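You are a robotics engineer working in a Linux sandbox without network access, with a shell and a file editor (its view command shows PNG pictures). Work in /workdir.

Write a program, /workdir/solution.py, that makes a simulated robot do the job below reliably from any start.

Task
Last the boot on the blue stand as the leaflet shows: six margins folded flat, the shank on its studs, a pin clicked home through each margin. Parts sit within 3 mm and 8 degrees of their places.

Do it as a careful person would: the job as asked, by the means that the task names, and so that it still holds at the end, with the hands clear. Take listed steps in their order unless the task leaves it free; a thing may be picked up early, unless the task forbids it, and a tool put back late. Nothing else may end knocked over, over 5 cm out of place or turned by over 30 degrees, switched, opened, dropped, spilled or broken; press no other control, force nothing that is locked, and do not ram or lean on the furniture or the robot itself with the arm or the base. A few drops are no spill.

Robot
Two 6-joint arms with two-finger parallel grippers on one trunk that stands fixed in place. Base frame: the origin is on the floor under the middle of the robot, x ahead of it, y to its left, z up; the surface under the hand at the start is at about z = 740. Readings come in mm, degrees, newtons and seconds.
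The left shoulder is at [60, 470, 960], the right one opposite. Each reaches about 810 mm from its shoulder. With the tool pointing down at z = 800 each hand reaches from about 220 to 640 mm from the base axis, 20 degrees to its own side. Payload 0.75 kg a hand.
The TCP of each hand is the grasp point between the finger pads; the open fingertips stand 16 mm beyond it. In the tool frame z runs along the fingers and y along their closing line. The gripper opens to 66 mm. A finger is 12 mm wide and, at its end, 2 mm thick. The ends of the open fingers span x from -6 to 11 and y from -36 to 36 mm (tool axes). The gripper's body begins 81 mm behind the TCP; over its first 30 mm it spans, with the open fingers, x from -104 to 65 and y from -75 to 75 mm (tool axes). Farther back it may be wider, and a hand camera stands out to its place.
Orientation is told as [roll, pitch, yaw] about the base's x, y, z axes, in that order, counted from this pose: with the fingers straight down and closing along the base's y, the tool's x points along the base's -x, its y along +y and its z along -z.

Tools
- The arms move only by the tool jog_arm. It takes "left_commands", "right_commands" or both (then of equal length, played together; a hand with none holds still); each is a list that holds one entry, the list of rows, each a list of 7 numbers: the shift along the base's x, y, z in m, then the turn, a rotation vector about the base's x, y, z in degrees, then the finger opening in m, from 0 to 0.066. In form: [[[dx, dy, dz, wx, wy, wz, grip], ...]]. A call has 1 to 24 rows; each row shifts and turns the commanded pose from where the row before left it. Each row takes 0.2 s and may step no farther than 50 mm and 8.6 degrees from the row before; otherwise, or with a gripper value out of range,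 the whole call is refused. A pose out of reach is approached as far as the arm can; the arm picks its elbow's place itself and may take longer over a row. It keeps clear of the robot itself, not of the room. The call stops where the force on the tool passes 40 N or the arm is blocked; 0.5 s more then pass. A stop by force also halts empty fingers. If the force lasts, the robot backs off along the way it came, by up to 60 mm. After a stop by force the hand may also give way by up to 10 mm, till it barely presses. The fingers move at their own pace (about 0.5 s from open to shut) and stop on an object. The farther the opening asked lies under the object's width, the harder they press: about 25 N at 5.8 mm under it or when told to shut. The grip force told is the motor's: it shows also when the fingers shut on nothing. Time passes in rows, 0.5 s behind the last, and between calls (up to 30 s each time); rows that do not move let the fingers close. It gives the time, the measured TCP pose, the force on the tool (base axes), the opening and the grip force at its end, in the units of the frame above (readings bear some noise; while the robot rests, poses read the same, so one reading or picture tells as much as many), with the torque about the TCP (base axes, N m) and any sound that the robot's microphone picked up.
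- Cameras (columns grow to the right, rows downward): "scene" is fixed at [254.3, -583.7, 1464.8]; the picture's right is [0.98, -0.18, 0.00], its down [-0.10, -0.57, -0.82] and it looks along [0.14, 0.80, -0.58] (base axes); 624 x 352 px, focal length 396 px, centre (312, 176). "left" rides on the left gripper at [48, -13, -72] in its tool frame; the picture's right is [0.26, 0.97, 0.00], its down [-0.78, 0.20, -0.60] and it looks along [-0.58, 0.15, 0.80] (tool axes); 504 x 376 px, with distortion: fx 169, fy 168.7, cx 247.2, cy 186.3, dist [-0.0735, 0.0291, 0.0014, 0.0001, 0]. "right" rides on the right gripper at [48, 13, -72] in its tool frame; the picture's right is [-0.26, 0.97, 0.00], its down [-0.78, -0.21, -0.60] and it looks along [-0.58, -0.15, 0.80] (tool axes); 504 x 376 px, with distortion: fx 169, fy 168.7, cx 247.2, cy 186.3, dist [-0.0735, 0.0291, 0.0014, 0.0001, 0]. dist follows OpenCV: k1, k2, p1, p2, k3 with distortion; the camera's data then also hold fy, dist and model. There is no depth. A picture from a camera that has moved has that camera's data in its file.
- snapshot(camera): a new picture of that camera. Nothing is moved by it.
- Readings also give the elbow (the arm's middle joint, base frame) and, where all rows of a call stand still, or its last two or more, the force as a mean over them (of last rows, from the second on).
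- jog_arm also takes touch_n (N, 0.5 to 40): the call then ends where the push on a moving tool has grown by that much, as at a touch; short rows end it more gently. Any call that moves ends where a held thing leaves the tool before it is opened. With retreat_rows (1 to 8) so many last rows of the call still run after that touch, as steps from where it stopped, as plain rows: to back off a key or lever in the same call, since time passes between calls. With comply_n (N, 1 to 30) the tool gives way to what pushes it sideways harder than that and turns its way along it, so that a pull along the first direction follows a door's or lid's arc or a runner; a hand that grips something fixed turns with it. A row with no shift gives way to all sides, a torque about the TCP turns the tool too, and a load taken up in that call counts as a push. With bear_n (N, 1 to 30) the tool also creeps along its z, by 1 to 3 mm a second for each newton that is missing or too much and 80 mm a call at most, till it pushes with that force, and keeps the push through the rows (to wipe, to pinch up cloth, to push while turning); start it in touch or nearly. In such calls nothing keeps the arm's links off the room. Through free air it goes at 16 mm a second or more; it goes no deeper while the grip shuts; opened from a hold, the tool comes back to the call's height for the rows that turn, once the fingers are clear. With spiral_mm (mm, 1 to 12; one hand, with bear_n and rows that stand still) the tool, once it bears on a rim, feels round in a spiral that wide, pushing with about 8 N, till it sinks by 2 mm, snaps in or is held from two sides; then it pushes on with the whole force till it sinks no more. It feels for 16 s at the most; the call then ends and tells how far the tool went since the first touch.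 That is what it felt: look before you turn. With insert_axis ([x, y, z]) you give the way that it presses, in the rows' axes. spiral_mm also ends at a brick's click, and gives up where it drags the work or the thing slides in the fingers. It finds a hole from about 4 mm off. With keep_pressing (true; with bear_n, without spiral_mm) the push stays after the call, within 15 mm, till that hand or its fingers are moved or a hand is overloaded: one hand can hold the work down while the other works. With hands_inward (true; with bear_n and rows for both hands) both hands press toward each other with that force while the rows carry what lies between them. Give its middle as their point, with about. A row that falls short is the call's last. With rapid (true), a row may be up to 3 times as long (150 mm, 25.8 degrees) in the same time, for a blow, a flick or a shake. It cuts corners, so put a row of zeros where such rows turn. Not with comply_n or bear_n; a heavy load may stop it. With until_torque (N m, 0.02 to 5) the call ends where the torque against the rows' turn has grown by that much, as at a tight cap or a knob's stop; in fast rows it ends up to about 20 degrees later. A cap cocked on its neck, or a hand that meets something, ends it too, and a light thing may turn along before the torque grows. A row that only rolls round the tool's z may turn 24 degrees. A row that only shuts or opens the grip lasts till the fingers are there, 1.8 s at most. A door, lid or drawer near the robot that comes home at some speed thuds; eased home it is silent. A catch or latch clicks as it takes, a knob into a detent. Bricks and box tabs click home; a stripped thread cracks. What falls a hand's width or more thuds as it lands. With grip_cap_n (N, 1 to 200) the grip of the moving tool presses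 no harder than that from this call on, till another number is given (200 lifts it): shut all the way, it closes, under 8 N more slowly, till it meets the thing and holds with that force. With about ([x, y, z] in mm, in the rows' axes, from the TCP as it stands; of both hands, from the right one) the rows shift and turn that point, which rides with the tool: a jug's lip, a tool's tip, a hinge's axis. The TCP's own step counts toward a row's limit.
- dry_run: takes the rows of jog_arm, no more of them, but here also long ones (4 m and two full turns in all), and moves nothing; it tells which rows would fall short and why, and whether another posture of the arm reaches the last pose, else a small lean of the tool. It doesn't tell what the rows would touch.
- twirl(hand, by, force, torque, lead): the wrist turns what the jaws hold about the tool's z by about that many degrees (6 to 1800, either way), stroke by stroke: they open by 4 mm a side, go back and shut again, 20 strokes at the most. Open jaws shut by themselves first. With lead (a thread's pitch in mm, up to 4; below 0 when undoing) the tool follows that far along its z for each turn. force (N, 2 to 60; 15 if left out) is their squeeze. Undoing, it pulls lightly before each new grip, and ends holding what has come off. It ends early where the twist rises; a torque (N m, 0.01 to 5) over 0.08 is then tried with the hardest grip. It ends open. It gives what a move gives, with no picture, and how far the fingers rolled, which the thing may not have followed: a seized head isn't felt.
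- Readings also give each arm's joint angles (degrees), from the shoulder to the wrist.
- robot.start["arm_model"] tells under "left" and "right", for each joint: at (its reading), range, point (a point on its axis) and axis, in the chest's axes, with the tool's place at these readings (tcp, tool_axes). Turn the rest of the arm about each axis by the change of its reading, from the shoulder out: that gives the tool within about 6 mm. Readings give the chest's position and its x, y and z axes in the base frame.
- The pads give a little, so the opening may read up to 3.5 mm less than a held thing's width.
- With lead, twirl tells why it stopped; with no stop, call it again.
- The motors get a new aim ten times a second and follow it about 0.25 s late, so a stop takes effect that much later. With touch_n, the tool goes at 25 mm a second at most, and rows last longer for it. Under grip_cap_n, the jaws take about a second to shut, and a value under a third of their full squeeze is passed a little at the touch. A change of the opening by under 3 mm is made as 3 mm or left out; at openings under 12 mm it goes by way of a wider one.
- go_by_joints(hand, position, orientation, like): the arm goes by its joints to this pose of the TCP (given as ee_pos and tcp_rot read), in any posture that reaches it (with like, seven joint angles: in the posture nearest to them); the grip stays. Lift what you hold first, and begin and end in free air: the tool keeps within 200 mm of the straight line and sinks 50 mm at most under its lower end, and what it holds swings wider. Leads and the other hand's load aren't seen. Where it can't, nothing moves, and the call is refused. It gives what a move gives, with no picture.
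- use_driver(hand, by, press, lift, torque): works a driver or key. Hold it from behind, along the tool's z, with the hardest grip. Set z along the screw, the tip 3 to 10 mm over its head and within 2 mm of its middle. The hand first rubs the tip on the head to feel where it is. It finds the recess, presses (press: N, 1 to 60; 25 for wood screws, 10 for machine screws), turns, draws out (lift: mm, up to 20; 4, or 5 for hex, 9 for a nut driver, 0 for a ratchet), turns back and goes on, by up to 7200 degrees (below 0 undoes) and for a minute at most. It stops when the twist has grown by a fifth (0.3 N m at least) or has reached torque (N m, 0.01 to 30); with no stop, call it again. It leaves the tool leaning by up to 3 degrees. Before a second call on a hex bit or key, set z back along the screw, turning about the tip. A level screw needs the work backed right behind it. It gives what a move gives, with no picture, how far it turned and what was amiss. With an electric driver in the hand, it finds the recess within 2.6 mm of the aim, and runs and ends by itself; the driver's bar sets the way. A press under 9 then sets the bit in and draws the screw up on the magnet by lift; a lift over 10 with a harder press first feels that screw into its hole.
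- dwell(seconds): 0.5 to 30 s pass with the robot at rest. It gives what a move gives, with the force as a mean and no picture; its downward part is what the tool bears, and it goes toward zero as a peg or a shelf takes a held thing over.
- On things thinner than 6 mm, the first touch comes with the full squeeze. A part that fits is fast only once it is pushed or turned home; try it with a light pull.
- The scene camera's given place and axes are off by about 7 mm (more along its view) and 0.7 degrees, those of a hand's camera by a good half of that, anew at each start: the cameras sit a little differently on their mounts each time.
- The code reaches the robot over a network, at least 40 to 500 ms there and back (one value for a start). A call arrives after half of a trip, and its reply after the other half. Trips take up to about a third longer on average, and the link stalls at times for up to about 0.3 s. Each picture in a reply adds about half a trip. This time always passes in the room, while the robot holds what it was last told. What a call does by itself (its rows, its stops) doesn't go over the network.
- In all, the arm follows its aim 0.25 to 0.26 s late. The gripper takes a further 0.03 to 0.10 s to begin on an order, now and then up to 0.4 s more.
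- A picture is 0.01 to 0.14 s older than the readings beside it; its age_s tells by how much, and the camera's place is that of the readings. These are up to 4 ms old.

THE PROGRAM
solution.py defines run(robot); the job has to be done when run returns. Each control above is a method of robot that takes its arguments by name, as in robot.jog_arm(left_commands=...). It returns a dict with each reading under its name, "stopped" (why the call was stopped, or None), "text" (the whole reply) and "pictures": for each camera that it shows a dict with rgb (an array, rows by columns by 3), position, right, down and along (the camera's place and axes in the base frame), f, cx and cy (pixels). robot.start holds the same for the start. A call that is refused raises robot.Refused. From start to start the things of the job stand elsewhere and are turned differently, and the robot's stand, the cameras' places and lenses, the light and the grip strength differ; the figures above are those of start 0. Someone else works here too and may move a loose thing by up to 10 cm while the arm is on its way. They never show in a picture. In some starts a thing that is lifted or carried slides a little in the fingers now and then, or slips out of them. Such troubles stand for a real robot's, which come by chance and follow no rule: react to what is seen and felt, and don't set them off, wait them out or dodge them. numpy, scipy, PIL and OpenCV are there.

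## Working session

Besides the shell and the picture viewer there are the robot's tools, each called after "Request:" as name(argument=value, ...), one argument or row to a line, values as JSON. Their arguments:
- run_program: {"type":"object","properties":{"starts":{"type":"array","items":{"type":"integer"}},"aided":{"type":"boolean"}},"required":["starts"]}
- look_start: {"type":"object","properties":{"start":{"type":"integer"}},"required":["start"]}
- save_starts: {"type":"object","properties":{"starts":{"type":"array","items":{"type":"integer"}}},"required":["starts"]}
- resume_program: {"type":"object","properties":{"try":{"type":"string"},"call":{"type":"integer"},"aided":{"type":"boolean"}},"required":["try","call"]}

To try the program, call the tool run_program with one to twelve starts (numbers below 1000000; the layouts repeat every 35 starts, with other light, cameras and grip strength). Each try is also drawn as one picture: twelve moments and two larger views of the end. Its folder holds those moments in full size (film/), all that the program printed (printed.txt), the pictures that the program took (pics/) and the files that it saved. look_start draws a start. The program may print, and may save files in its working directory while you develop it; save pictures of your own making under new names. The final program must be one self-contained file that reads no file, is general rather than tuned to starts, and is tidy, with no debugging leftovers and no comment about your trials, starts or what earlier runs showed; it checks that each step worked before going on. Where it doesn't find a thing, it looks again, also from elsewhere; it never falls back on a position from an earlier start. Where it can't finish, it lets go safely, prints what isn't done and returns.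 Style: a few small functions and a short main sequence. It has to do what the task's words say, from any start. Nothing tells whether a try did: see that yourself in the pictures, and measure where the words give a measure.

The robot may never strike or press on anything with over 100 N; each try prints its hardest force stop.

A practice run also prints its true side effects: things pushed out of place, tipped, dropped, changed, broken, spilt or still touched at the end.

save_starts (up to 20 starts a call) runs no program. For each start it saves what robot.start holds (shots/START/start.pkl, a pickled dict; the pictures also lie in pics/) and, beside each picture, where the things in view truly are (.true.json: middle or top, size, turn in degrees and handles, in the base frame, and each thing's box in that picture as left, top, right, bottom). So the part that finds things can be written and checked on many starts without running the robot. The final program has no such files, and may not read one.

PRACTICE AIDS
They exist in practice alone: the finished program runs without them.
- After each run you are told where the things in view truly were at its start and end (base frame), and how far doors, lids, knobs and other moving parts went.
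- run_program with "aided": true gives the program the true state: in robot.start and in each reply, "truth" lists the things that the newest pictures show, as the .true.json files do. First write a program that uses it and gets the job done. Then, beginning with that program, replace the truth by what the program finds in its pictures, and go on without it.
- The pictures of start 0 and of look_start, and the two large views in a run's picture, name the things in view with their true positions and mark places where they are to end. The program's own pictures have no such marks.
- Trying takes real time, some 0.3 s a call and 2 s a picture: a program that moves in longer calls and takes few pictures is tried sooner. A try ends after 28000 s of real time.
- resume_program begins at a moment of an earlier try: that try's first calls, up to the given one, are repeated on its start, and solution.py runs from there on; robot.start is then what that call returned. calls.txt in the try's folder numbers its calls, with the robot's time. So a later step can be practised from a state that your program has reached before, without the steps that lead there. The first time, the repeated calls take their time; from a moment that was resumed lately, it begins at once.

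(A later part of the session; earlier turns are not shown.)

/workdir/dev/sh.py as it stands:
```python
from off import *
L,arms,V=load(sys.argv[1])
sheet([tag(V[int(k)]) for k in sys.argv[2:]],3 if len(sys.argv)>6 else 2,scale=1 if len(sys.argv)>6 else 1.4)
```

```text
start 264: the program ran to its end; ended at 978 s after 439 calls; force stops 0; side effects: none; picture: runs/036_start264/film.png
truly, at the start (base frame, mm): steel shank middle [547.0, -5.0, 762.0], turned -83.0 degrees; red lasting pin middle [384.0, -32.0, 746.0], turned 30.0 degrees; red lasting pin middle [455.0, -128.0, 746.0], turned -17.0 degrees; red lasting pin middle [364.0, 5.0, 746.0], turned -5.0 degrees; red lasting pin middle [510.0, 22.0, 752.0], turned 15.0 degrees; red lasting pin middle [350.0, 205.0, 746.0], turned -112.0 degrees; near ball margin middle [474.0, 171.0, 926.0], turned to 77.9 degrees (shut 0.0, open 80.0); near waist margin middle [480.0, 224.0, 926.0], turned to 75.9 degrees (shut 0.0, open 80.0); near heel margin middle [484.0, 277.0, 926.0], turned to 77.1 degrees (shut 0.0, open 80.0); far ball margin middle [550.0, 171.0, 926.0], turned to 76.6 degrees (shut 0.0, open 80.0); far waist margin middle [546.0, 224.0, 926.0], turned to 74.1 degrees (shut 0.0, open 80.0); far heel margin middle [542.0, 277.0, 926.0], turned to 74.5 degrees (shut 0.0, open 80.0); pin block middle [502.0, -10.0, 750.0], turned -83.0 degrees
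truly, at the end (base frame, mm): steel shank middle [365.0, 132.0, 742.0], turned -122.0 degrees; red lasting pin middle [379.0, -25.0, 746.0], turned 121.0 degrees; red lasting pin middle [455.0, -128.0, 746.0], turned -17.0 degrees; red lasting pin middle [397.0, 92.0, 746.0], turned 10.0 degrees; red lasting pin middle [364.0, 5.0, 746.0], turned -5.0 degrees; red lasting pin middle [400.0, 168.0, 746.0], turned 176.0 degrees; near heel margin middle [484.0, 277.0, 926.0], turned to 77.1 degrees (shut 0.0, open 80.0); press bar middle [388.0, -545.0, 746.0], turned -90.0 degrees; near waist margin middle [480.0, 224.0, 926.0], turned to 75.9 degrees (shut 0.0, open 80.0); far heel margin middle [542.0, 277.0, 926.0], turned to 74.5 degrees (shut 0.0, open 80.0); brown heel lift middle [419.0, -360.0, 744.0], turned -100.0 degrees; near ball margin middle [474.0, 171.0, 926.0], turned to 77.9 degrees (shut 0.0, open 80.0); far waist margin middle [546.0, 224.0, 926.0], turned to 74.1 degrees (shut 0.0, open 80.0); orange flannel middle [454.0, 610.0, 759.0], its own corners [[368.0, 605.0, 741.0], [462.0, 541.0, 742.0], [558.0, 608.0, 742.0], [391.0, 697.0, 745.0]], 30% lying open; far ball margin middle [550.0, 171.0, 926.0], turned to 76.6 degrees (shut 0.0, open 80.0); orange heel lift middle [420.0, -730.0, 744.0], turned -83.0 degrees
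truly, parts that move: near ball margin turns from 0 (shut) to 80 (open) degrees: 77.9 at the start, 77.9 to 77.9 on the way, 77.9 at the end; near waist margin turns from 0 (shut) to 80 (open) degrees: 75.9 at the start, 75.9 to 75.9 on the way, 75.9 at the end; near heel margin turns from 0 (shut) to 80 (open) degrees: 77.1 at the start, 77.1 to 77.1 on the way, 77.1 at the end; far ball margin turns from 0 (shut) to 80 (open) degrees: 76.6 at the start, 76.6 to 76.6 on the way, 76.6 at the end; far waist margin turns from 0 (shut) to 80 (open) degrees: 74.1 at the start, 74.1 to 74.1 on the way, 74.1 at the end; far heel margin turns from 0 (shut) to 80 (open) degrees: 74.5 at the start, 74.5 to 74.5 on the way, 74.5 at the end
2  0. ] 
[392 876s]   touch left [749.2, 747.6, 746.9, 745.8, 745.3, 745.3]
[395 881s] take left h-175 t-25 w30.5 held [-2.7  4.7  9.1] a20 TRUE [477.0, 17.0, 752.0] y178.0 t90
[402 895s]   touch left [749.8, 745.7, 742.6, 742.1, 742.1]
[405 899s] lay_down left h-179 t-20 [394.8 164.5 746. ] y79 e0
[434 964s] survey v101 shank [510.4 -11.9 762. ] y-87 e0 block [511.9 -17.2 762. ] y-86 e0 pins [[447.0, -126.0, 746.0], [393.0, 98.0, 746.0], [371.0, -28.0, 747.0], [355.0, 6.0, 746.0], [395.0, 164.0, 746.0], [347.0, 211.0, 747.0]]
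[439 977s] DONE
[439 977s] END real 703 s, cpu 40 s, 102 pictures

start 299: the program ran to its end; ended at 931 s after 423 calls; force stops 0; side effects: none; picture: runs/036_start299/film.png
truly, at the start (base frame, mm): steel shank middle [547.0, -5.0, 762.0], turned -83.0 degrees; red lasting pin middle [384.0, -32.0, 746.0], turned 30.0 degrees; red lasting pin middle [455.0, -128.0, 746.0], turned -17.0 degrees; red lasting pin middle [644.0, 73.0, 746.0], turned 100.0 degrees; red lasting pin middle [364.0, 5.0, 746.0], turned -5.0 degrees; red lasting pin middle [510.0, 22.0, 752.0], turned 15.0 degrees; red lasting pin middle [350.0, 205.0, 746.0], turned -112.0 degrees; near ball margin middle [474.0, 171.0, 926.0], turned to 77.9 degrees (shut 0.0, open 80.0); near waist margin middle [480.0, 224.0, 926.0], turned to 75.9 degrees (shut 0.0, open 80.0); near heel margin middle [484.0, 277.0, 926.0], turned to 77.1 degrees (shut 0.0, open 80.0); far waist margin middle [546.0, 224.0, 926.0], turned to 74.1 degrees (shut 0.0, open 80.0); far ball margin middle [550.0, 171.0, 926.0], turned to 76.6 degrees (shut 0.0, open 80.0); far heel margin middle [542.0, 277.0, 926.0], turned to 74.5 degrees (shut 0.0, open 80.0); pin block middle [502.0, -10.0, 750.0], turned -83.0 degrees; orange heel lift middle [510.0, -270.0, 744.0], turned -88.0 degrees
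truly, at the end (base frame, mm): steel shank middle [365.0, 131.0, 742.0], turned -121.0 degrees; red lasting pin middle [381.0, -29.0, 746.0], turned 123.0 degrees; red lasting pin middle [455.0, -128.0, 746.0], turned -17.0 degrees; red lasting pin middle [406.0, 96.0, 746.0], turned -71.0 degrees; red lasting pin middle [364.0, 5.0, 746.0], turned -5.0 degrees; red lasting pin middle [400.0, 170.0, 746.0], turned -4.0 degrees; red lasting pin middle [350.0, 205.0, 746.0], turned -112.0 degrees; near heel margin middle [484.0, 277.0, 926.0], turned to 77.1 degrees (shut 0.0, open 80.0); press bar middle [388.0, -545.0, 746.0], turned -90.0 degrees; near waist margin middle [480.0, 224.0, 926.0], turned to 75.9 degrees (shut 0.0, open 80.0); far heel margin middle [542.0, 277.0, 926.0], turned to 74.5 degrees (shut 0.0, open 80.0); brown heel lift middle [419.0, -360.0, 744.0], turned -100.0 degrees; near ball margin middle [474.0, 171.0, 926.0], turned to 77.9 degrees (shut 0.0, open 80.0); far waist margin middle [546.0, 224.0, 926.0], turned to 74.1 degrees (shut 0.0, open 80.0); orange flannel middle [454.0, 609.0, 759.0], its own corners [[369.0, 605.0, 741.0], [462.0, 541.0, 742.0], [558.0, 608.0, 742.0], [392.0, 697.0, 745.0]], 30% lying open; far ball margin middle [550.0, 171.0, 926.0], turned to 76.6 degrees (shut 0.0, open 80.0)
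truly, parts that move: near ball margin turns from 0 (shut) to 80 (open) degrees: 77.9 at the start, 77.9 to 77.9 on the way, 77.9 at the end; near waist margin turns from 0 (shut) to 80 (open) degrees: 75.9 at the start, 75.9 to 75.9 on the way, 75.9 at the end; near heel margin turns from 0 (shut) to 80 (open) degrees: 77.1 at the start, 77.1 to 77.1 on the way, 77.1 at the end; far waist margin turns from 0 (shut) to 80 (open) degrees: 74.1 at the start, 74.1 to 74.1 on the way, 74.1 at the end; far ball margin turns from 0 (shut) to 80 (open) degrees: 76.6 at the start, 76.6 to 76.6 on the way, 76.6 at the end; far heel margin turns from 0 (shut) to 80 (open) degrees: 74.5 at the start, 74.5 to 74.5 on the way, 74.5 at the end
 828s] spot_pin v90 by [-0. -1.  0.] 
[377 837s]   touch left [750.0, 749.5, 749.3]
[380 842s] take left h-178 t-25 w30.6 held [-0.   6.3  9. ] a23 TRUE [479.0, 18.0, 752.0] y-1.0 t90
[386 853s]   touch left [748.5, 745.3, 743.9, 743.9]
[389 857s] lay_down left h-180 t-23 [394.2 163.7 746. ] y79 e0
[418 918s] survey v103 shank [508.3  -8.5 762. ] y-81 e0 block [510.   -7.9 762. ] y-83 e0 pins [[397.0, 95.0, 746.0], [446.0, -127.0, 746.0], [372.0, -33.0, 747.0], [354.0, 5.0, 746.0], [396.0, 164.0, 746.0], [347.0, 210.0, 747.0]]
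[423 930s] DONE
[423 930s] END real 697 s, cpu 41 s, 104 pictures

start 334: the program ran to its end; ended at 608 s after 307 calls; force stops 0; side effects: none; picture: runs/036_start334/film.png
truly, at the start (base frame, mm): steel shank middle [547.0, -5.0, 762.0], turned -83.0 degrees; red lasting pin middle [384.0, -32.0, 746.0], turned 30.0 degrees; red lasting pin middle [455.0, -128.0, 746.0], turned -17.0 degrees; red lasting pin middle [644.0, 73.0, 746.0], turned 100.0 degrees; red lasting pin middle [364.0, 5.0, 746.0], turned -5.0 degrees; red lasting pin middle [510.0, 22.0, 752.0], turned 15.0 degrees; red lasting pin middle [350.0, 205.0, 746.0], turned -112.0 degrees; near ball margin middle [474.0, 171.0, 926.0], turned to 77.9 degrees (shut 0.0, open 80.0); near waist margin middle [480.0, 224.0, 926.0], turned to 75.9 degrees (shut 0.0, open 80.0); near heel margin middle [484.0, 277.0, 926.0], turned to 77.1 degrees (shut 0.0, open 80.0); far waist margin middle [546.0, 224.0, 926.0], turned to 74.1 degrees (shut 0.0, open 80.0); far ball margin middle [550.0, 171.0, 926.0], turned to 76.6 degrees (shut 0.0, open 80.0); far heel margin middle [542.0, 277.0, 926.0], turned to 74.5 degrees (shut 0.0, open 80.0); pin block middle [502.0, -10.0, 750.0], turned -83.0 degrees
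truly, at the end (base frame, mm): steel shank middle [398.0, 96.0, 742.0], turned -121.0 degrees; red lasting pin middle [380.0, -29.0, 746.0], turned 126.0 degrees; red lasting pin middle [455.0, -128.0, 746.0], turned -17.0 degrees; red lasting pin middle [359.0, 139.0, 746.0], turned 47.0 degrees; red lasting pin middle [364.0, 5.0, 746.0], turned -5.0 degrees; red lasting pin middle [397.0, 206.0, 746.0], turned -6.0 degrees; red lasting pin middle [350.0, 205.0, 746.0], turned -112.0 degrees; near heel margin middle [484.0, 277.0, 926.0], turned to 77.1 degrees (shut 0.0, open 80.0); press bar middle [388.0, -545.0, 746.0], turned -90.0 degrees; near waist margin middle [480.0, 224.0, 926.0], turned to 75.9 degrees (shut 0.0, open 80.0); brown heel lift middle [419.0, -360.0, 744.0], turned -100.0 degrees; near ball margin middle [474.0, 171.0, 926.0], turned to 77.9 degrees (shut 0.0, open 80.0); far waist margin middle [546.0, 224.0, 926.0], turned to 74.1 degrees (shut 0.0, open 80.0); orange flannel middle [454.0, 610.0, 759.0], its own corners [[368.0, 605.0, 741.0], [462.0, 541.0, 742.0], [558.0, 608.0, 742.0], [391.0, 697.0, 745.0]], 30% lying open; far ball margin middle [550.0, 171.0, 926.0], turned to 76.6 degrees (shut 0.0, open 80.0); orange heel lift middle [420.0, -730.0, 744.0], turned -83.0 degrees
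truly, parts that move: near ball margin turns from 0 (shut) to 80 (open) degrees: 77.9 at the start, 77.9 to 77.9 on the way, 77.9 at the end; near waist margin turns from 0 (shut) to 80 (open) degrees: 75.9 at the start, 75.9 to 75.9 on the way, 75.9 at the end; near heel margin turns from 0 (shut) to 80 (open) degrees: 77.1 at the start, 77.1 to 77.1 on the way, 77.1 at the end; far waist margin turns from 0 (shut) to 80 (open) degrees: 74.1 at the start, 74.1 to 74.1 on the way, 74.1 at the end; far ball margin turns from 0 (shut) to 80 (open) degrees: 76.6 at the start, 76.6 to 76.6 on the way, 76.6 at the end; far heel margin turns from 0 (shut) to 80 (open) degrees: 74.5 at the start, 74.5 to 74.5 on the way, 74.5 at the end
d gets a grip on the pin)
[254 516s] spot_pin v69 by [-0.5 -1.2  0. ] 
[263 526s]   touch left [749.7]
[266 530s] take left h-175 t-25 w30.4 held [2.2 5.7 9.2] a25 TRUE [480.0, 18.0, 752.0] y-1.0 t90
[270 538s]   touch left [743.9, 744.0]
[273 542s] lay_down left h180 t-24 [392.3 200.9 746. ] y79 e0
[302 596s] survey v82 shank [512.9 -10.8 762. ] y-81 e0 block [508.9  -3.8 762. ] y-83 e0 pins [[447.0, -126.0, 746.0], [355.0, 7.0, 746.0], [372.0, -32.0, 747.0], [359.0, 136.0, 747.0], [347.0, 211.0, 747.0], [392.0, 202.0, 746.0]]
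[307 608s] DONE
[307 608s] END real 465 s, cpu 32 s, 83 pictures

start 369: the program ran to its end; ended at 931 s after 432 calls; force stops 0; side effects: none; picture: runs/036_start369/film.png
truly, at the start (base frame, mm): steel shank middle [547.0, -5.0, 762.0], turned -83.0 degrees; red lasting pin middle [384.0, -32.0, 746.0], turned 30.0 degrees; red lasting pin middle [455.0, -128.0, 746.0], turned -17.0 degrees; red lasting pin middle [644.0, 73.0, 746.0], turned 100.0 degrees; red lasting pin middle [364.0, 5.0, 746.0], turned -5.0 degrees; red lasting pin middle [510.0, 22.0, 752.0], turned 15.0 degrees; red lasting pin middle [350.0, 205.0, 746.0], turned -112.0 degrees; near ball margin middle [474.0, 171.0, 926.0], turned to 77.9 degrees (shut 0.0, open 80.0); near waist margin middle [480.0, 224.0, 926.0], turned to 75.9 degrees (shut 0.0, open 80.0); near heel margin middle [484.0, 277.0, 926.0], turned to 77.1 degrees (shut 0.0, open 80.0); far ball margin middle [550.0, 171.0, 926.0], turned to 76.6 degrees (shut 0.0, open 80.0); far waist margin middle [546.0, 224.0, 926.0], turned to 74.1 degrees (shut 0.0, open 80.0); far heel margin middle [542.0, 277.0, 926.0], turned to 74.5 degrees (shut 0.0, open 80.0); pin block middle [502.0, -10.0, 750.0], turned -83.0 degrees; orange heel lift middle [510.0, -270.0, 744.0], turned -88.0 degrees
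truly, at the end (base frame, mm): steel shank middle [366.0, 131.0, 742.0], turned -119.0 degrees; red lasting pin middle [381.0, -30.0, 746.0], turned 119.0 degrees; red lasting pin middle [455.0, -128.0, 746.0], turned -17.0 degrees; red lasting pin middle [400.0, 101.0, 746.0], turned 177.0 degrees; red lasting pin middle [364.0, 5.0, 746.0], turned -5.0 degrees; press bar middle [388.0, -545.0, 746.0], turned -90.0 degrees; near waist margin middle [480.0, 224.0, 926.0], turned to 75.9 degrees (shut 0.0, open 80.0); brown heel lift middle [419.0, -360.0, 744.0], turned -100.0 degrees; near ball margin middle [474.0, 171.0, 926.0], turned to 77.9 degrees (shut 0.0, open 80.0); far ball margin middle [550.0, 171.0, 926.0], turned to 76.6 degrees (shut 0.0, open 80.0); orange heel lift middle [419.0, -730.0, 744.0], turned -83.0 degrees; orange heel lift middle [510.0, -270.0, 744.0], turned -88.0 degrees
truly, parts that move: near ball margin turns from 0 (shut) to 80 (open) degrees: 77.9 at the start, 77.9 to 77.9 on the way, 77.9 at the end; near waist margin turns from 0 (shut) to 80 (open) degrees: 75.9 at the start, 75.9 to 75.9 on the way, 75.9 at the end; near heel margin turns from 0 (shut) to 80 (open) degrees: 77.1 at the start, 77.1 to 77.1 on the way, 77.1 at the end; far ball margin turns from 0 (shut) to 80 (open) degrees: 76.6 at the start, 76.6 to 76.6 on the way, 76.6 at the end; far waist margin turns from 0 (shut) to 80 (open) degrees: 74.1 at the start, 74.1 to 74.1 on the way, 74.1 at the end; far heel margin turns from 0 (shut) to 80 (open) degrees: 74.5 at the start, 74.5 to 74.5 on the way, 74.5 at the end
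8s] spot_pin v90 by [-0.3 -1.   0. ] 
[385 837s]   touch left [749.3, 749.2]
[388 842s] take left h-173 t-25 w30.6 held [ 3.   4.2 10.8] a20 TRUE [480.0, 19.0, 752.0] y-2.0 t90
[395 854s]   touch left [750.7, 748.4, 746.7, 745.1, 745.0]
[398 859s] lay_down left h-180 t-21 [395.9 162.5 746. ] y80 e0
[427 919s] survey v103 shank [513.7  -8.3 762. ] y-81 e0 block [511.5  -7.8 762. ] y-83 e0 pins [[396.0, 96.0, 747.0], [448.0, -124.0, 746.0], [355.0, 7.0, 747.0], [373.0, -32.0, 747.0], [396.0, 161.0, 746.0], [348.0, 211.0, 747.0]]
[432 931s] DONE
[432 931s] END real 682 s, cpu 41 s, 104 pictures

start 212: the program ran to its end; ended at 365 s after 180 calls; force stops 0; side effects: none; picture: runs/036_start212/film.png
truly, at the start (base frame, mm): steel shank middle [475.0, -90.0, 762.0], turned -87.0 degrees; red lasting pin middle [407.0, 48.0, 750.0], turned -144.0 degrees; red lasting pin middle [286.0, 0.0, 746.0], turned -175.0 degrees; red lasting pin middle [445.0, -209.0, 746.0], turned -38.0 degrees; red lasting pin middle [517.0, -198.0, 746.0], turned 174.0 degrees; red lasting pin middle [539.0, -56.0, 746.0], turned -90.0 degrees; near ball margin middle [424.0, 121.0, 926.0], turned to 77.9 degrees (shut 0.0, open 80.0); near waist margin middle [430.0, 174.0, 926.0], turned to 75.9 degrees (shut 0.0, open 80.0); near heel margin middle [434.0, 227.0, 926.0], turned to 77.1 degrees (shut 0.0, open 80.0); far ball margin middle [500.0, 121.0, 926.0], turned to 76.6 degrees (shut 0.0, open 80.0); far waist margin middle [496.0, 174.0, 926.0], turned to 74.1 degrees (shut 0.0, open 80.0); far heel margin middle [492.0, 227.0, 926.0], turned to 74.5 degrees (shut 0.0, open 80.0); pin block middle [430.0, -93.0, 750.0], turned -87.0 degrees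; orange heel lift middle [460.0, -320.0, 744.0], turned -88.0 degrees
truly, at the end (base frame, mm): steel shank middle [314.0, 46.0, 742.0], turned -60.0 degrees; red lasting pin middle [407.0, 48.0, 750.0], turned -144.0 degrees; red lasting pin middle [286.0, 0.0, 746.0], turned -175.0 degrees; red lasting pin middle [348.0, 75.0, 746.0], turned 10.0 degrees; red lasting pin middle [445.0, -209.0, 746.0], turned -38.0 degrees; red lasting pin middle [517.0, -198.0, 746.0], turned 174.0 degrees; red lasting pin middle [539.0, -56.0, 746.0], turned -90.0 degrees; near heel margin middle [434.0, 227.0, 926.0], turned to 77.1 degrees (shut 0.0, open 80.0); brown heel lift middle [369.0, -410.0, 744.0], turned -100.0 degrees; press bar middle [338.0, -595.0, 746.0], turned -90.0 degrees; far heel margin middle [492.0, 227.0, 926.0], turned to 74.5 degrees (shut 0.0, open 80.0); near waist margin middle [430.0, 174.0, 926.0], turned to 75.9 degrees (shut 0.0, open 80.0); orange heel lift middle [460.0, -320.0, 744.0], turned -88.0 degrees; far waist margin middle [496.0, 174.0, 926.0], turned to 74.1 degrees (shut 0.0, open 80.0); near ball margin middle [424.0, 121.0, 926.0], turned to 77.9 degrees (shut 0.0, open 80.0); cream heel lift middle [550.0, -410.0, 744.0], turned -100.0 degrees
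truly, parts that move: near ball margin turns from 0 (shut) to 80 (open) degrees: 77.9 at the start, 77.9 to 77.9 on the way, 77.9 at the end; near waist margin turns from 0 (shut) to 80 (open) degrees: 75.9 at the start, 75.9 to 75.9 on the way, 75.9 at the end; near heel margin turns from 0 (shut) to 80 (open) degrees: 77.1 at the start, 77.1 to 77.1 on the way, 77.1 at the end; far ball margin turns from 0 (shut) to 80 (open) degrees: 76.6 at the start, 76.6 to 76.6 on the way, 76.6 at the end; far waist margin turns from 0 (shut) to 80 (open) degrees: 74.1 at the start, 74.1 to 74.1 on the way, 74.1 at the end; far heel margin turns from 0 (shut) to 80 (open) degrees: 74.5 at the start, 74.5 to 74.5 on the way, 74.5 at the end
[131 276s]   best_shank 1 2.59 [482.9 -85.6 761. ] y-86 e0
[131 276s] spot_shank v49 by [0. 0. 0.]
[138 284s] take right h94 t20 w11.8 held [ 4.3  0.  14.9] a-21 TRUE [475.0, -90.0, 762.0] y-87.0 t0
[142 292s]   touch right [740.9, 741.0]
[145 297s] lay_down right h120 t21 [322.8  48.2 742. ] y-60 e0
[175 354s] survey v62 shank [482.9 -85.6 762. ] y-87 e0 block [483.6 -85.5 762. ] y-86 e0 pins [[532.0, -194.0, 746.0], [450.0, -202.0, 745.0], [410.0, 48.0, 749.0], [547.0, -46.0, 747.0], [355.0, 84.0, 746.0], [300.0, 4.0, 746.0]]
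[180 365s] DONE
[180 365s] END real 273 s, cpu 23 s, 63 pictures

start 158: the program ran to its end; ended at 542 s after 261 calls; force stops 0; side effects: none; picture: runs/036_start158/film.png
truly, at the start (base frame, mm): steel shank middle [493.0, -70.0, 762.0], turned -90.0 degrees; red lasting pin middle [561.0, -187.0, 746.0], turned -151.0 degrees; red lasting pin middle [500.0, -169.0, 746.0], turned 62.0 degrees; red lasting pin middle [300.0, 41.0, 746.0], turned -180.0 degrees; red lasting pin middle [348.0, 60.0, 746.0], turned -13.0 degrees; red lasting pin middle [337.0, -53.0, 746.0], turned 63.0 degrees; near ball margin middle [424.0, 121.0, 926.0], turned to 77.9 degrees (shut 0.0, open 80.0); near waist margin middle [430.0, 174.0, 926.0], turned to 75.9 degrees (shut 0.0, open 80.0); near heel margin middle [434.0, 227.0, 926.0], turned to 77.1 degrees (shut 0.0, open 80.0); far ball margin middle [500.0, 121.0, 926.0], turned to 76.6 degrees (shut 0.0, open 80.0); far waist margin middle [496.0, 174.0, 926.0], turned to 74.1 degrees (shut 0.0, open 80.0); far heel margin middle [492.0, 227.0, 926.0], turned to 74.5 degrees (shut 0.0, open 80.0); pin block middle [448.0, -70.0, 750.0], turned -90.0 degrees; orange heel lift middle [460.0, -320.0, 744.0], turned -88.0 degrees
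truly, at the end (base frame, mm): steel shank middle [318.0, 119.0, 742.0], turned -140.0 degrees; red lasting pin middle [561.0, -187.0, 746.0], turned -151.0 degrees; red lasting pin middle [500.0, -169.0, 746.0], turned 62.0 degrees; red lasting pin middle [322.0, -141.0, 746.0], turned -157.0 degrees; red lasting pin middle [300.0, 41.0, 746.0], turned -180.0 degrees; red lasting pin middle [348.0, 60.0, 746.0], turned -13.0 degrees; red lasting pin middle [337.0, -53.0, 746.0], turned 63.0 degrees; brown heel lift middle [369.0, -410.0, 744.0], turned -100.0 degrees; near heel margin middle [434.0, 227.0, 926.0], turned to 77.1 degrees (shut 0.0, open 80.0); press bar middle [338.0, -595.0, 746.0], turned -90.0 degrees; far heel margin middle [492.0, 227.0, 926.0], turned to 74.5 degrees (shut 0.0, open 80.0); near waist margin middle [430.0, 174.0, 926.0], turned to 75.9 degrees (shut 0.0, open 80.0); orange heel lift middle [460.0, -320.0, 744.0], turned -88.0 degrees; far waist margin middle [496.0, 174.0, 926.0], turned to 74.1 degrees (shut 0.0, open 80.0); cream heel lift middle [550.0, -410.0, 744.0], turned -100.0 degrees; near ball margin middle [424.0, 121.0, 926.0], turned to 77.9 degrees (shut 0.0, open 80.0)
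truly, parts that move: near ball margin turns from 0 (shut) to 80 (open) degrees: 77.9 at the start, 77.9 to 77.9 on the way, 77.9 at the end; near waist margin turns from 0 (shut) to 80 (open) degrees: 75.9 at the start, 75.9 to 75.9 on the way, 75.9 at the end; near heel margin turns from 0 (shut) to 80 (open) degrees: 77.1 at the start, 77.1 to 77.1 on the way, 77.1 at the end; far ball margin turns from 0 (shut) to 80 (open) degrees: 76.6 at the start, 76.6 to 76.6 on the way, 76.6 at the end; far waist margin turns from 0 (shut) to 80 (open) degrees: 74.1 at the start, 74.1 to 74.1 on the way, 74.1 at the end; far heel margin turns from 0 (shut) to 80 (open) degrees: 74.5 at the start, 74.5 to 74.5 on the way, 74.5 at the end
1 435s]   best_shank 1 2.26 [501.9 -68.8 762. ] y-91 e0
[201 435s] spot_shank v50 by [0. 0. 0.]
[218 453s] take right h89 t25 w11.9 held [ 4.4  0.  14. ] a-26 TRUE [495.0, -70.0, 762.0] y-91.0 t0
[223 466s]   touch right [743.3, 743.2]
[226 470s] lay_down right h39 t26 [325.  118.7 742. ] y-140 e0
[256 530s] survey v63 shank [500.4 -69.2 762. ] y-93 e0 block [500.3 -70.7 762. ] y-91 e0 pins [[573.0, -183.0, 746.0], [341.0, -56.0, 747.0], [503.0, -173.0, 747.0], [326.0, -134.0, 747.0], [350.0, 64.0, 747.0], [312.0, 44.0, 746.0]]
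[261 542s] DONE
[261 542s] END real 408 s, cpu 26 s, 64 pictures
```

```bash
cd /workdir; for r in 036_start367 036_start402 036_start472 036_start507; do echo "== $r"; grep '^\[' runs/$r/printed.txt | grep 'locate_pin\|rake \|take \|TROUBLE\|lay_down\|survey\|draw_block\|hold_block\|pull_out\|cost' | sed 's/ shaft \[[^]]*\]//; s/ pins \[.*//' | cut -c1-170 | head -42; done
```

```text
== 036_start367
[57 126s] survey v26 shank [539.  -19.7 762. ] y-87 e0 block [541. -19. 762.] y-90 e0
[57 126s] cheapest cost 12.5 (the right camera gets no view)
[59 137s] cheapest cost 16.1 (the right camera gets no view)
[61 142s] locate_pin v28 [586.6  60.2 747.1] y-173 e0 TRUE [583.0, 60.0, 746.0] y-174.0 t90
[74 162s] draw_block h81 t45 tip [476.  -18.3 781.7]
[103 227s] survey v41 shank [509.1 -21.3 762. ] y-87 e0 block [509.8 -21.3 762. ] y-91 e0
[103 227s] cheapest cost 12.5 (the right camera gets no view)
[105 236s] cheapest cost 14.9 (the right camera gets no view)
[108 243s] locate_pin v43 [586.9  61.  746.5] y-173 e0 TRUE [583.0, 60.0, 746.0] y-174.0 t90
[134 296s] take right h-90 t-42 w11.9 held [34.6 -0.  39.7] a-138 TRUE [512.0, -21.0, 762.0] y-91.0 t0
[180 391s] rake [587.  61. 747.]
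[222 480s] survey v59 shank [511.  -19.2 762. ] y-93 e0 block [509.7 -20.5 762. ] y-91 e0
[228 503s] locate_pin v61 [594.1   8.6 746.1] y-140 e0 TRUE [591.0, 4.0, 746.0] y-50.0 t90
[239 521s] take right h40 t45 w10.7 held [ 4.  0. 12.] a-45 TRUE [591.0, 4.0, 746.0] y-50.0 t90
[247 538s] lay_down right h100 t46 [397.1  96.6 746. ] y-80 e0
[253 557s] cheapest cost 13.9 (no hand gets a grip on the shank)
[266 577s] take right h74 t30 w11.9 held [ 3.4 -0.  14.5] a-30 TRUE [515.0, -19.0, 762.0] y-92.0 t0
[266 577s] cheapest cost 13.6 (there is no free spot on the table)
[273 592s] lay_down right h40 t30 [359.4 129.5 742. ] y-140 e0
[281 619s] locate_pin v67 [457.9  10.7 769.3] y-18 e-88 TRUE [460.0, 10.0, 764.0] y172.0 t0
[291 640s] cheapest cost 13.8 (the left hand does not reach the block)
[297 655s] hold_block left h-19 t55 lever 0.67 at [431.5  17.1 763.8] F [-1.9, 7.5, 31.6]
[333 741s] pull_out [461.2  13.2 788.9] y46 e-88 open 0 -27:-9.5 10:0.5 11:2.6 11:4.5 12:6.3 12:7.2 13:8.3 14:9.0 14:10.0 15:11.9 15:13.7 16:16.2
[334 742s] take right h87 t55 w10.6 held [4.5 0.  9. ] a34 TRUE [460.0, 10.0, 764.0] y172.0 t0
[344 767s] lay_down right h99 t-35 [ 361.1 -117.7  746. ] y-80 e0
[351 789s]   TROUBLE in locate_pin a pin is not plain to see
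[383 860s] survey v84 shank [511.  -19.2 762. ] y-93 e0 block [513.8 -21.8 762. ] y-92 e0
[389 876s] locate_pin v86 [487.7 -66.5 752. ] y95 e0 TRUE [490.0, -61.0, 752.0] y5.0 t90
[389 876s] cheapest cost 20.8 (no hand gets a grip on the pin)
[405 902s] take right h95 t25 w10.6 held [ 3.9 -0.  11.8] a155 TRUE [490.0, -61.0, 752.0] y5.0 t90
[405 902s] cheapest cost 200.9 (there is no free spot on the table)
[413 919s] lay_down right h-1 t25 [ 526.7 -113.5  746. ] y-0 e0
[441 983s] survey v100 shank [511.  -19.2 762. ] y-93 e0 block [514.5 -17.7 762. ] y-91 e0
== 036_start402
[57 110s] survey v26 shank [538.9 -19.3 762. ] y-87 e0 block [541.6 -20.  762. ] y-90 e0
[57 110s] cheapest cost 12.5 (the right camera gets no view)
[59 120s] cheapest cost 16.8 (the right camera gets no view)
[61 124s] locate_pin v28 [586.9  61.2 746.3] y-174 e0 TRUE [583.0, 60.0, 746.0] y-174.0 t90
[73 141s] draw_block h79 t44 tip [475.7 -21.1 778.3]
[102 197s] survey v41 shank [506.8 -20.5 762. ] y-93 e0 block [509.5 -20.7 762. ] y-91 e0
[102 197s] cheapest cost 12.5 (the right camera gets no view)
[104 206s] cheapest cost 15.5 (the right camera gets no view)
[107 212s] locate_pin v43 [586.7  60.9 746. ] y-174 e0 TRUE [583.0, 60.0, 746.0] y-174.0 t90
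[132 256s] take right h-91 t-42 w11.8 held [34.5  0.  40.2] a-138 TRUE [511.0, -21.0, 762.0] y-91.0 t0
[178 341s] rake [587.  61. 746.]
[219 417s] survey v59 shank [510.8 -20.8 762. ] y-93 e0 block [508.8 -20.7 762. ] y-91 e0
[225 438s] locate_pin v61 [594.5   8.4 745.5] y-148 e0 TRUE [592.0, 5.0, 746.0] y-56.0 t90
[234 451s] take right h32 t45 w10.6 held [ 5.   0.  11.1] a-46 TRUE [592.0, 5.0, 746.0] y-56.0 t90
[241 465s] lay_down right h100 t45 [392.5  93.9 746. ] y-80 e0
[247 483s] cheapest cost 13.6 (no hand gets a grip on the shank)
[263 501s] take right h74 t30 w11.8 held [ 1.3 -0.  13.3] a-30 TRUE [513.0, -21.0, 762.0] y-92.0 t0
[263 501s] cheapest cost 13.4 (there is no free spot on the table)
[269 513s] lay_down right h40 t29 [360.4 129.4 742. ] y-140 e0
[277 538s] locate_pin v67 [456.7  11.9 769.5] y3 e-89 TRUE [459.0, 11.0, 764.0] y172.0 t0
[290 560s] cheapest cost 20.2 (the left hand does not reach the block)
[296 573s] hold_block left h-20 t55 lever 0.51 at [429.5  26.4 763.7] F [-2.8, 4.6, 31.2]
[305 587s] pull_out [466.7  21.4 795.5] y38 e-87 open 0 -27:-9.9 10:0.3 11:20.0
[307 590s] take NOT HELD right h78 t55
[315 617s]   TROUBLE in locate_pin a pin is not plain to see
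[347 680s] survey v83 shank [510.8 -20.8 762. ] y-93 e0 block [516.1 -22.7 762. ] y-78 e0
[354 704s] locate_pin v85 [458.3  -2.  770.2] y-2 e-88 TRUE [461.0, -3.0, 765.0] y174.0 t1
[373 731s] hold_block right h100 t56 lever 0.73 at [459.  -24.5 764. ] F [-7.9, -5.9, 34.3]
[382 749s] pull_out [463.4  -5.5 789.8] y-13 e-86 open 0 -27:-10.3 10:4.3 11:11.3
[383 750s]   TROUBLE in take the pin has slipped
[396 776s] lay_down left h-120 t-37 [393.8 165.2 746. ] y60 e0
[414 812s] cheapest cost 13.5 (the left camera gets no view)
[426 832s] survey v99 shank [510.8 -20.8 762. ] y-93 e0 block [516.6 -27.9 762. ] y-83 e0
[433 857s] locate_pin v101 [458.7  -4.1 777.2] y-161 e-88 TRUE [462.0, -5.0, 772.0] y159.0 t4
[437 869s]   TROUBLE in spot_pin the pin is not where it was
== 036_start472
[57 112s] survey v26 shank [541.4 -18.  762. ] y-87 e0 block [542.1 -18.  762. ] y-90 e0
[57 112s] cheapest cost 12.6 (the right camera gets no view)
[59 122s] cheapest cost 15.6 (the right camera gets no view)
[61 126s] locate_pin v28 [586.7  59.8 748.4] y-171 e0 TRUE [583.0, 60.0, 746.0] y-174.0 t90
[69 140s] draw_block h81 t45 tip [474.9 -18.7 780.3]
[98 197s] survey v41 shank [509.3 -19.4 762. ] y-93 e0 block [510.  -18.7 762. ] y-91 e0
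[98 197s] cheapest cost 12.6 (the right camera gets no view)
[100 205s] cheapest cost 14.8 (the right camera gets no view)
[103 212s] locate_pin v43 [587.5  61.6 747.3] y-173 e0 TRUE [583.0, 60.0, 746.0] y-174.0 t90
[125 253s] take right h-91 t-42 w12.2 held [34.4  0.  39.5] a-138 TRUE [512.0, -21.0, 762.0] y-91.0 t0
[166 331s] rake [588.  62. 747.]
[207 408s] survey v59 shank [507.3 -19.3 762. ] y-93 e0 block [510.  -18.7 762. ] y-91 e0
[215 435s] locate_pin v62 [572.7 -25.1 747.4] y169 e0 TRUE [568.0, -25.0, 746.0] y-101.0 t90
[230 456s] take right h14 t45 w10.7 held [ 4.2  0.  12.2] a-45 TRUE [568.0, -25.0, 746.0] y-101.0 t90
[238 472s] lay_down right h101 t45 [394.8  95.5 746. ] y-80 e0
[245 492s] cheapest cost 13.4 (no hand gets a grip on the shank)
[258 508s] take right h74 t30 w11.8 held [ 2.6 -0.  15.2] a-30 TRUE [510.0, -21.0, 762.0] y-91.0 t0
[258 508s] cheapest cost 13.3 (there is no free spot on the table)
[265 521s] lay_down right h40 t30 [361.6 130.7 742. ] y-140 e0
[273 547s] locate_pin v68 [457.8  13.1 769.1] y-2 e-88 TRUE [460.0, 11.0, 764.0] y172.0 t0
[282 564s] cheapest cost 39.9 (the left hand does not reach the block)
[288 579s] hold_block left h-80 t65 lever 0.48 at [415.5  22.1 764.7] F [-9.3, 6.7, 32.4]
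[315 636s] pull_out [461.1  12.9 787.3] y-19 e-89 open 0 -27:-8.8 10:0.6 11:1.7 11:4.3 12:5.8 12:7.6 13:10.4 14:12.9 14:16.0
[316 637s] take right h-107 t-35 w10.7 held [ 3.5 -0.   9.3] a125 TRUE [460.0, 11.0, 764.0] y172.0 t0
[326 662s] lay_down right h40 t55 [361.6 130.9 746. ] y40 e0
[331 676s]   TROUBLE in locate_pin a pin is not plain to see
[363 738s] survey v84 shank [507.3 -19.3 762. ] y-93 e0 block [492.8 -17.5 762. ] y-94 e0
[377 783s] locate_pin v89 [372.4 145.  750.9] y41 e0 TRUE [379.0, 146.0, 751.0] y-50.0 t90
[394 810s] take left h41 t15 w11.8 held [ 3.6 -0.  11. ] a165 TRUE [379.0, 146.0, 751.0] y-50.0 t90
[401 820s] lay_down left h60 t15 [394.5 167.5 746. ] y60 e0
[429 877s] survey v103 shank [507.3 -19.3 762. ] y-93 e0 block [492.8 -17.5 762. ] y-94 e0
[436 902s] locate_pin v105 [395.4 166.7 750.8] y60 e0 TRUE [401.0, 169.0, 751.0] y-30.0 t90
[449 917s] take left h60 t15 w11.8 held [ 2.4 -0.  11.2] a165 TRUE [401.0, 169.0, 751.0] y-30.0 t90
[456 926s] lay_down left h60 t16 [392.  166.5 746. ] y60 e0
[484 983s] survey v119 shank [507.3 -19.3 762. ] y-93 e0 block [492.8 -17.5 762. ] y-94 e0
[491 1008s] locate_pin v121 [394.3 166.1 750.5] y59 e0 TRUE [399.0, 168.0, 751.0] y-31.0 t90
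[508 1027s] take left h59 t15 w11.8 held [ 5.5  0.  10.5] a164 TRUE [399.0, 168.0, 751.0] y-31.0 t90
[515 1037s] lay_down left h60 t16 [394.8 165.  746. ] y60 e0
[543 1094s] survey v135 shank [507.3 -19.3 762. ] y-93 e0 block [492.8 -17.5 762. ] y-94 e0
[550 1116s] locate_pin v137 [395.6 164.2 750.8] y59 e0 TRUE [401.0, 167.0, 751.0] y-31.0 t90
[560 1132s] take left h59 t15 w11.8 held [ 4.1  0.  11.1] a165 TRUE [401.0, 167.0, 751.0] y-31.0 t90
[567 1141s] lay_down left h60 t15 [392.5 166.9 746. ] y60 e0
== 036_start507
[57 111s] survey v26 shank [538.7 -19.6 762. ] y-87 e0 block [541.4 -20.3 762. ] y-90 e0
[57 111s] cheapest cost 12.5 (the right camera gets no view)
[59 121s] cheapest cost 16.0 (the right camera gets no view)
[61 124s] locate_pin v28 [586.4  59.1 747. ] y-172 e0 TRUE [583.0, 60.0, 746.0] y-174.0 t90
[74 142s] draw_block h79 t44 tip [478.2 -21.6 782.6]
[103 199s] survey v41 shank [508.6 -21.  762. ] y-93 e0 block [510.  -21.7 762. ] y-91 e0
[103 199s] cheapest cost 12.6 (the right camera gets no view)
[105 208s] cheapest cost 15.0 (the right camera gets no view)
[108 214s] locate_pin v43 [587.5  59.8 746.3] y-170 e0 TRUE [583.0, 60.0, 746.0] y-174.0 t90
[130 254s] take right h-91 t-42 w12.3 held [35.1  0.  39. ] a-138 TRUE [512.0, -21.0, 762.0] y-91.0 t0
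[176 338s] rake [587.  60. 746.]
[214 413s] survey v59 shank [508.6 -21.  762. ] y-93 e0 block [509.3 -21.  762. ] y-91 e0
[220 434s] locate_pin v61 [595.4   0.9 746.1] y-163 e0 TRUE [592.0, 0.0, 746.0] y-73.0 t90
[236 452s] take right h29 t45 w10.6 held [ 6.5 -0.  11.7] a-46 TRUE [592.0, 0.0, 746.0] y-73.0 t90
[244 467s] lay_down right h100 t47 [394.2  94.8 746. ] y-80 e0
[250 485s] cheapest cost 13.5 (no hand gets a grip on the shank)
[267 504s] take right h74 t30 w11.8 held [ 3.4 -0.  14. ] a-30 TRUE [511.0, -21.0, 762.0] y-91.0 t0
[267 504s] cheapest cost 13.6 (there is no free spot on the table)
[274 518s] lay_down right h40 t30 [360.  128.1 742. ] y-140 e0
[284 547s] locate_pin v68 [457.1  10.9 769.4] y-11 e-88 TRUE [460.0, 10.0, 764.0] y172.0 t0
[298 569s] cheapest cost 19.6 (the left hand does not reach the block)
[304 582s] hold_block left h-20 t55 lever 0.64 at [430.8  18.9 763.9] F [-5.8, 9.5, 32.0]
[331 640s] pull_out [459.2   9.5 786. ] y-18 e-87 open 0 -27:-9.5 10:0.4 11:9.2 11:10.0 12:10.6 12:12.5 13:14.0 14:14.6 14:15.8
[332 641s] take right h79 t55 w10.6 held [1.9 0.  9.4] a35 TRUE [460.0, 10.0, 764.0] y172.0 t0
[344 666s] lay_down right h140 t-34 [ 360.7 -112.7  746. ] y-40 e0
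[350 686s]   TROUBLE in locate_pin a pin is not plain to see
[383 750s] survey v84 shank [508.6 -21.  762. ] y-93 e0 block [499.2 -20.5 762. ] y-92 e0
[412 808s] survey v97 shank [508.6 -21.  762. ] y-93 e0 block [499.2 -20.5 762. ] y-92 e0
```

```bash
cd /workdir/dev && python sh.py 036_start402 100 101 102 68 && tail -32 ../runs/036_start402/printed.txt | grep '^\[' | cut -c1-200
```

```text
[433 857s] locate_pin v101 [458.7  -4.1 777.2] y-161 e-88 shaft [0.0, 0.0, 0.0, 0.17] TRUE [462.0, -5.0, 772.0] y159.0 t4
[437 869s]   TROUBLE in spot_pin the pin is not where it was
[437 869s] END real 655 s, cpu 39 s, 103 pictures
```

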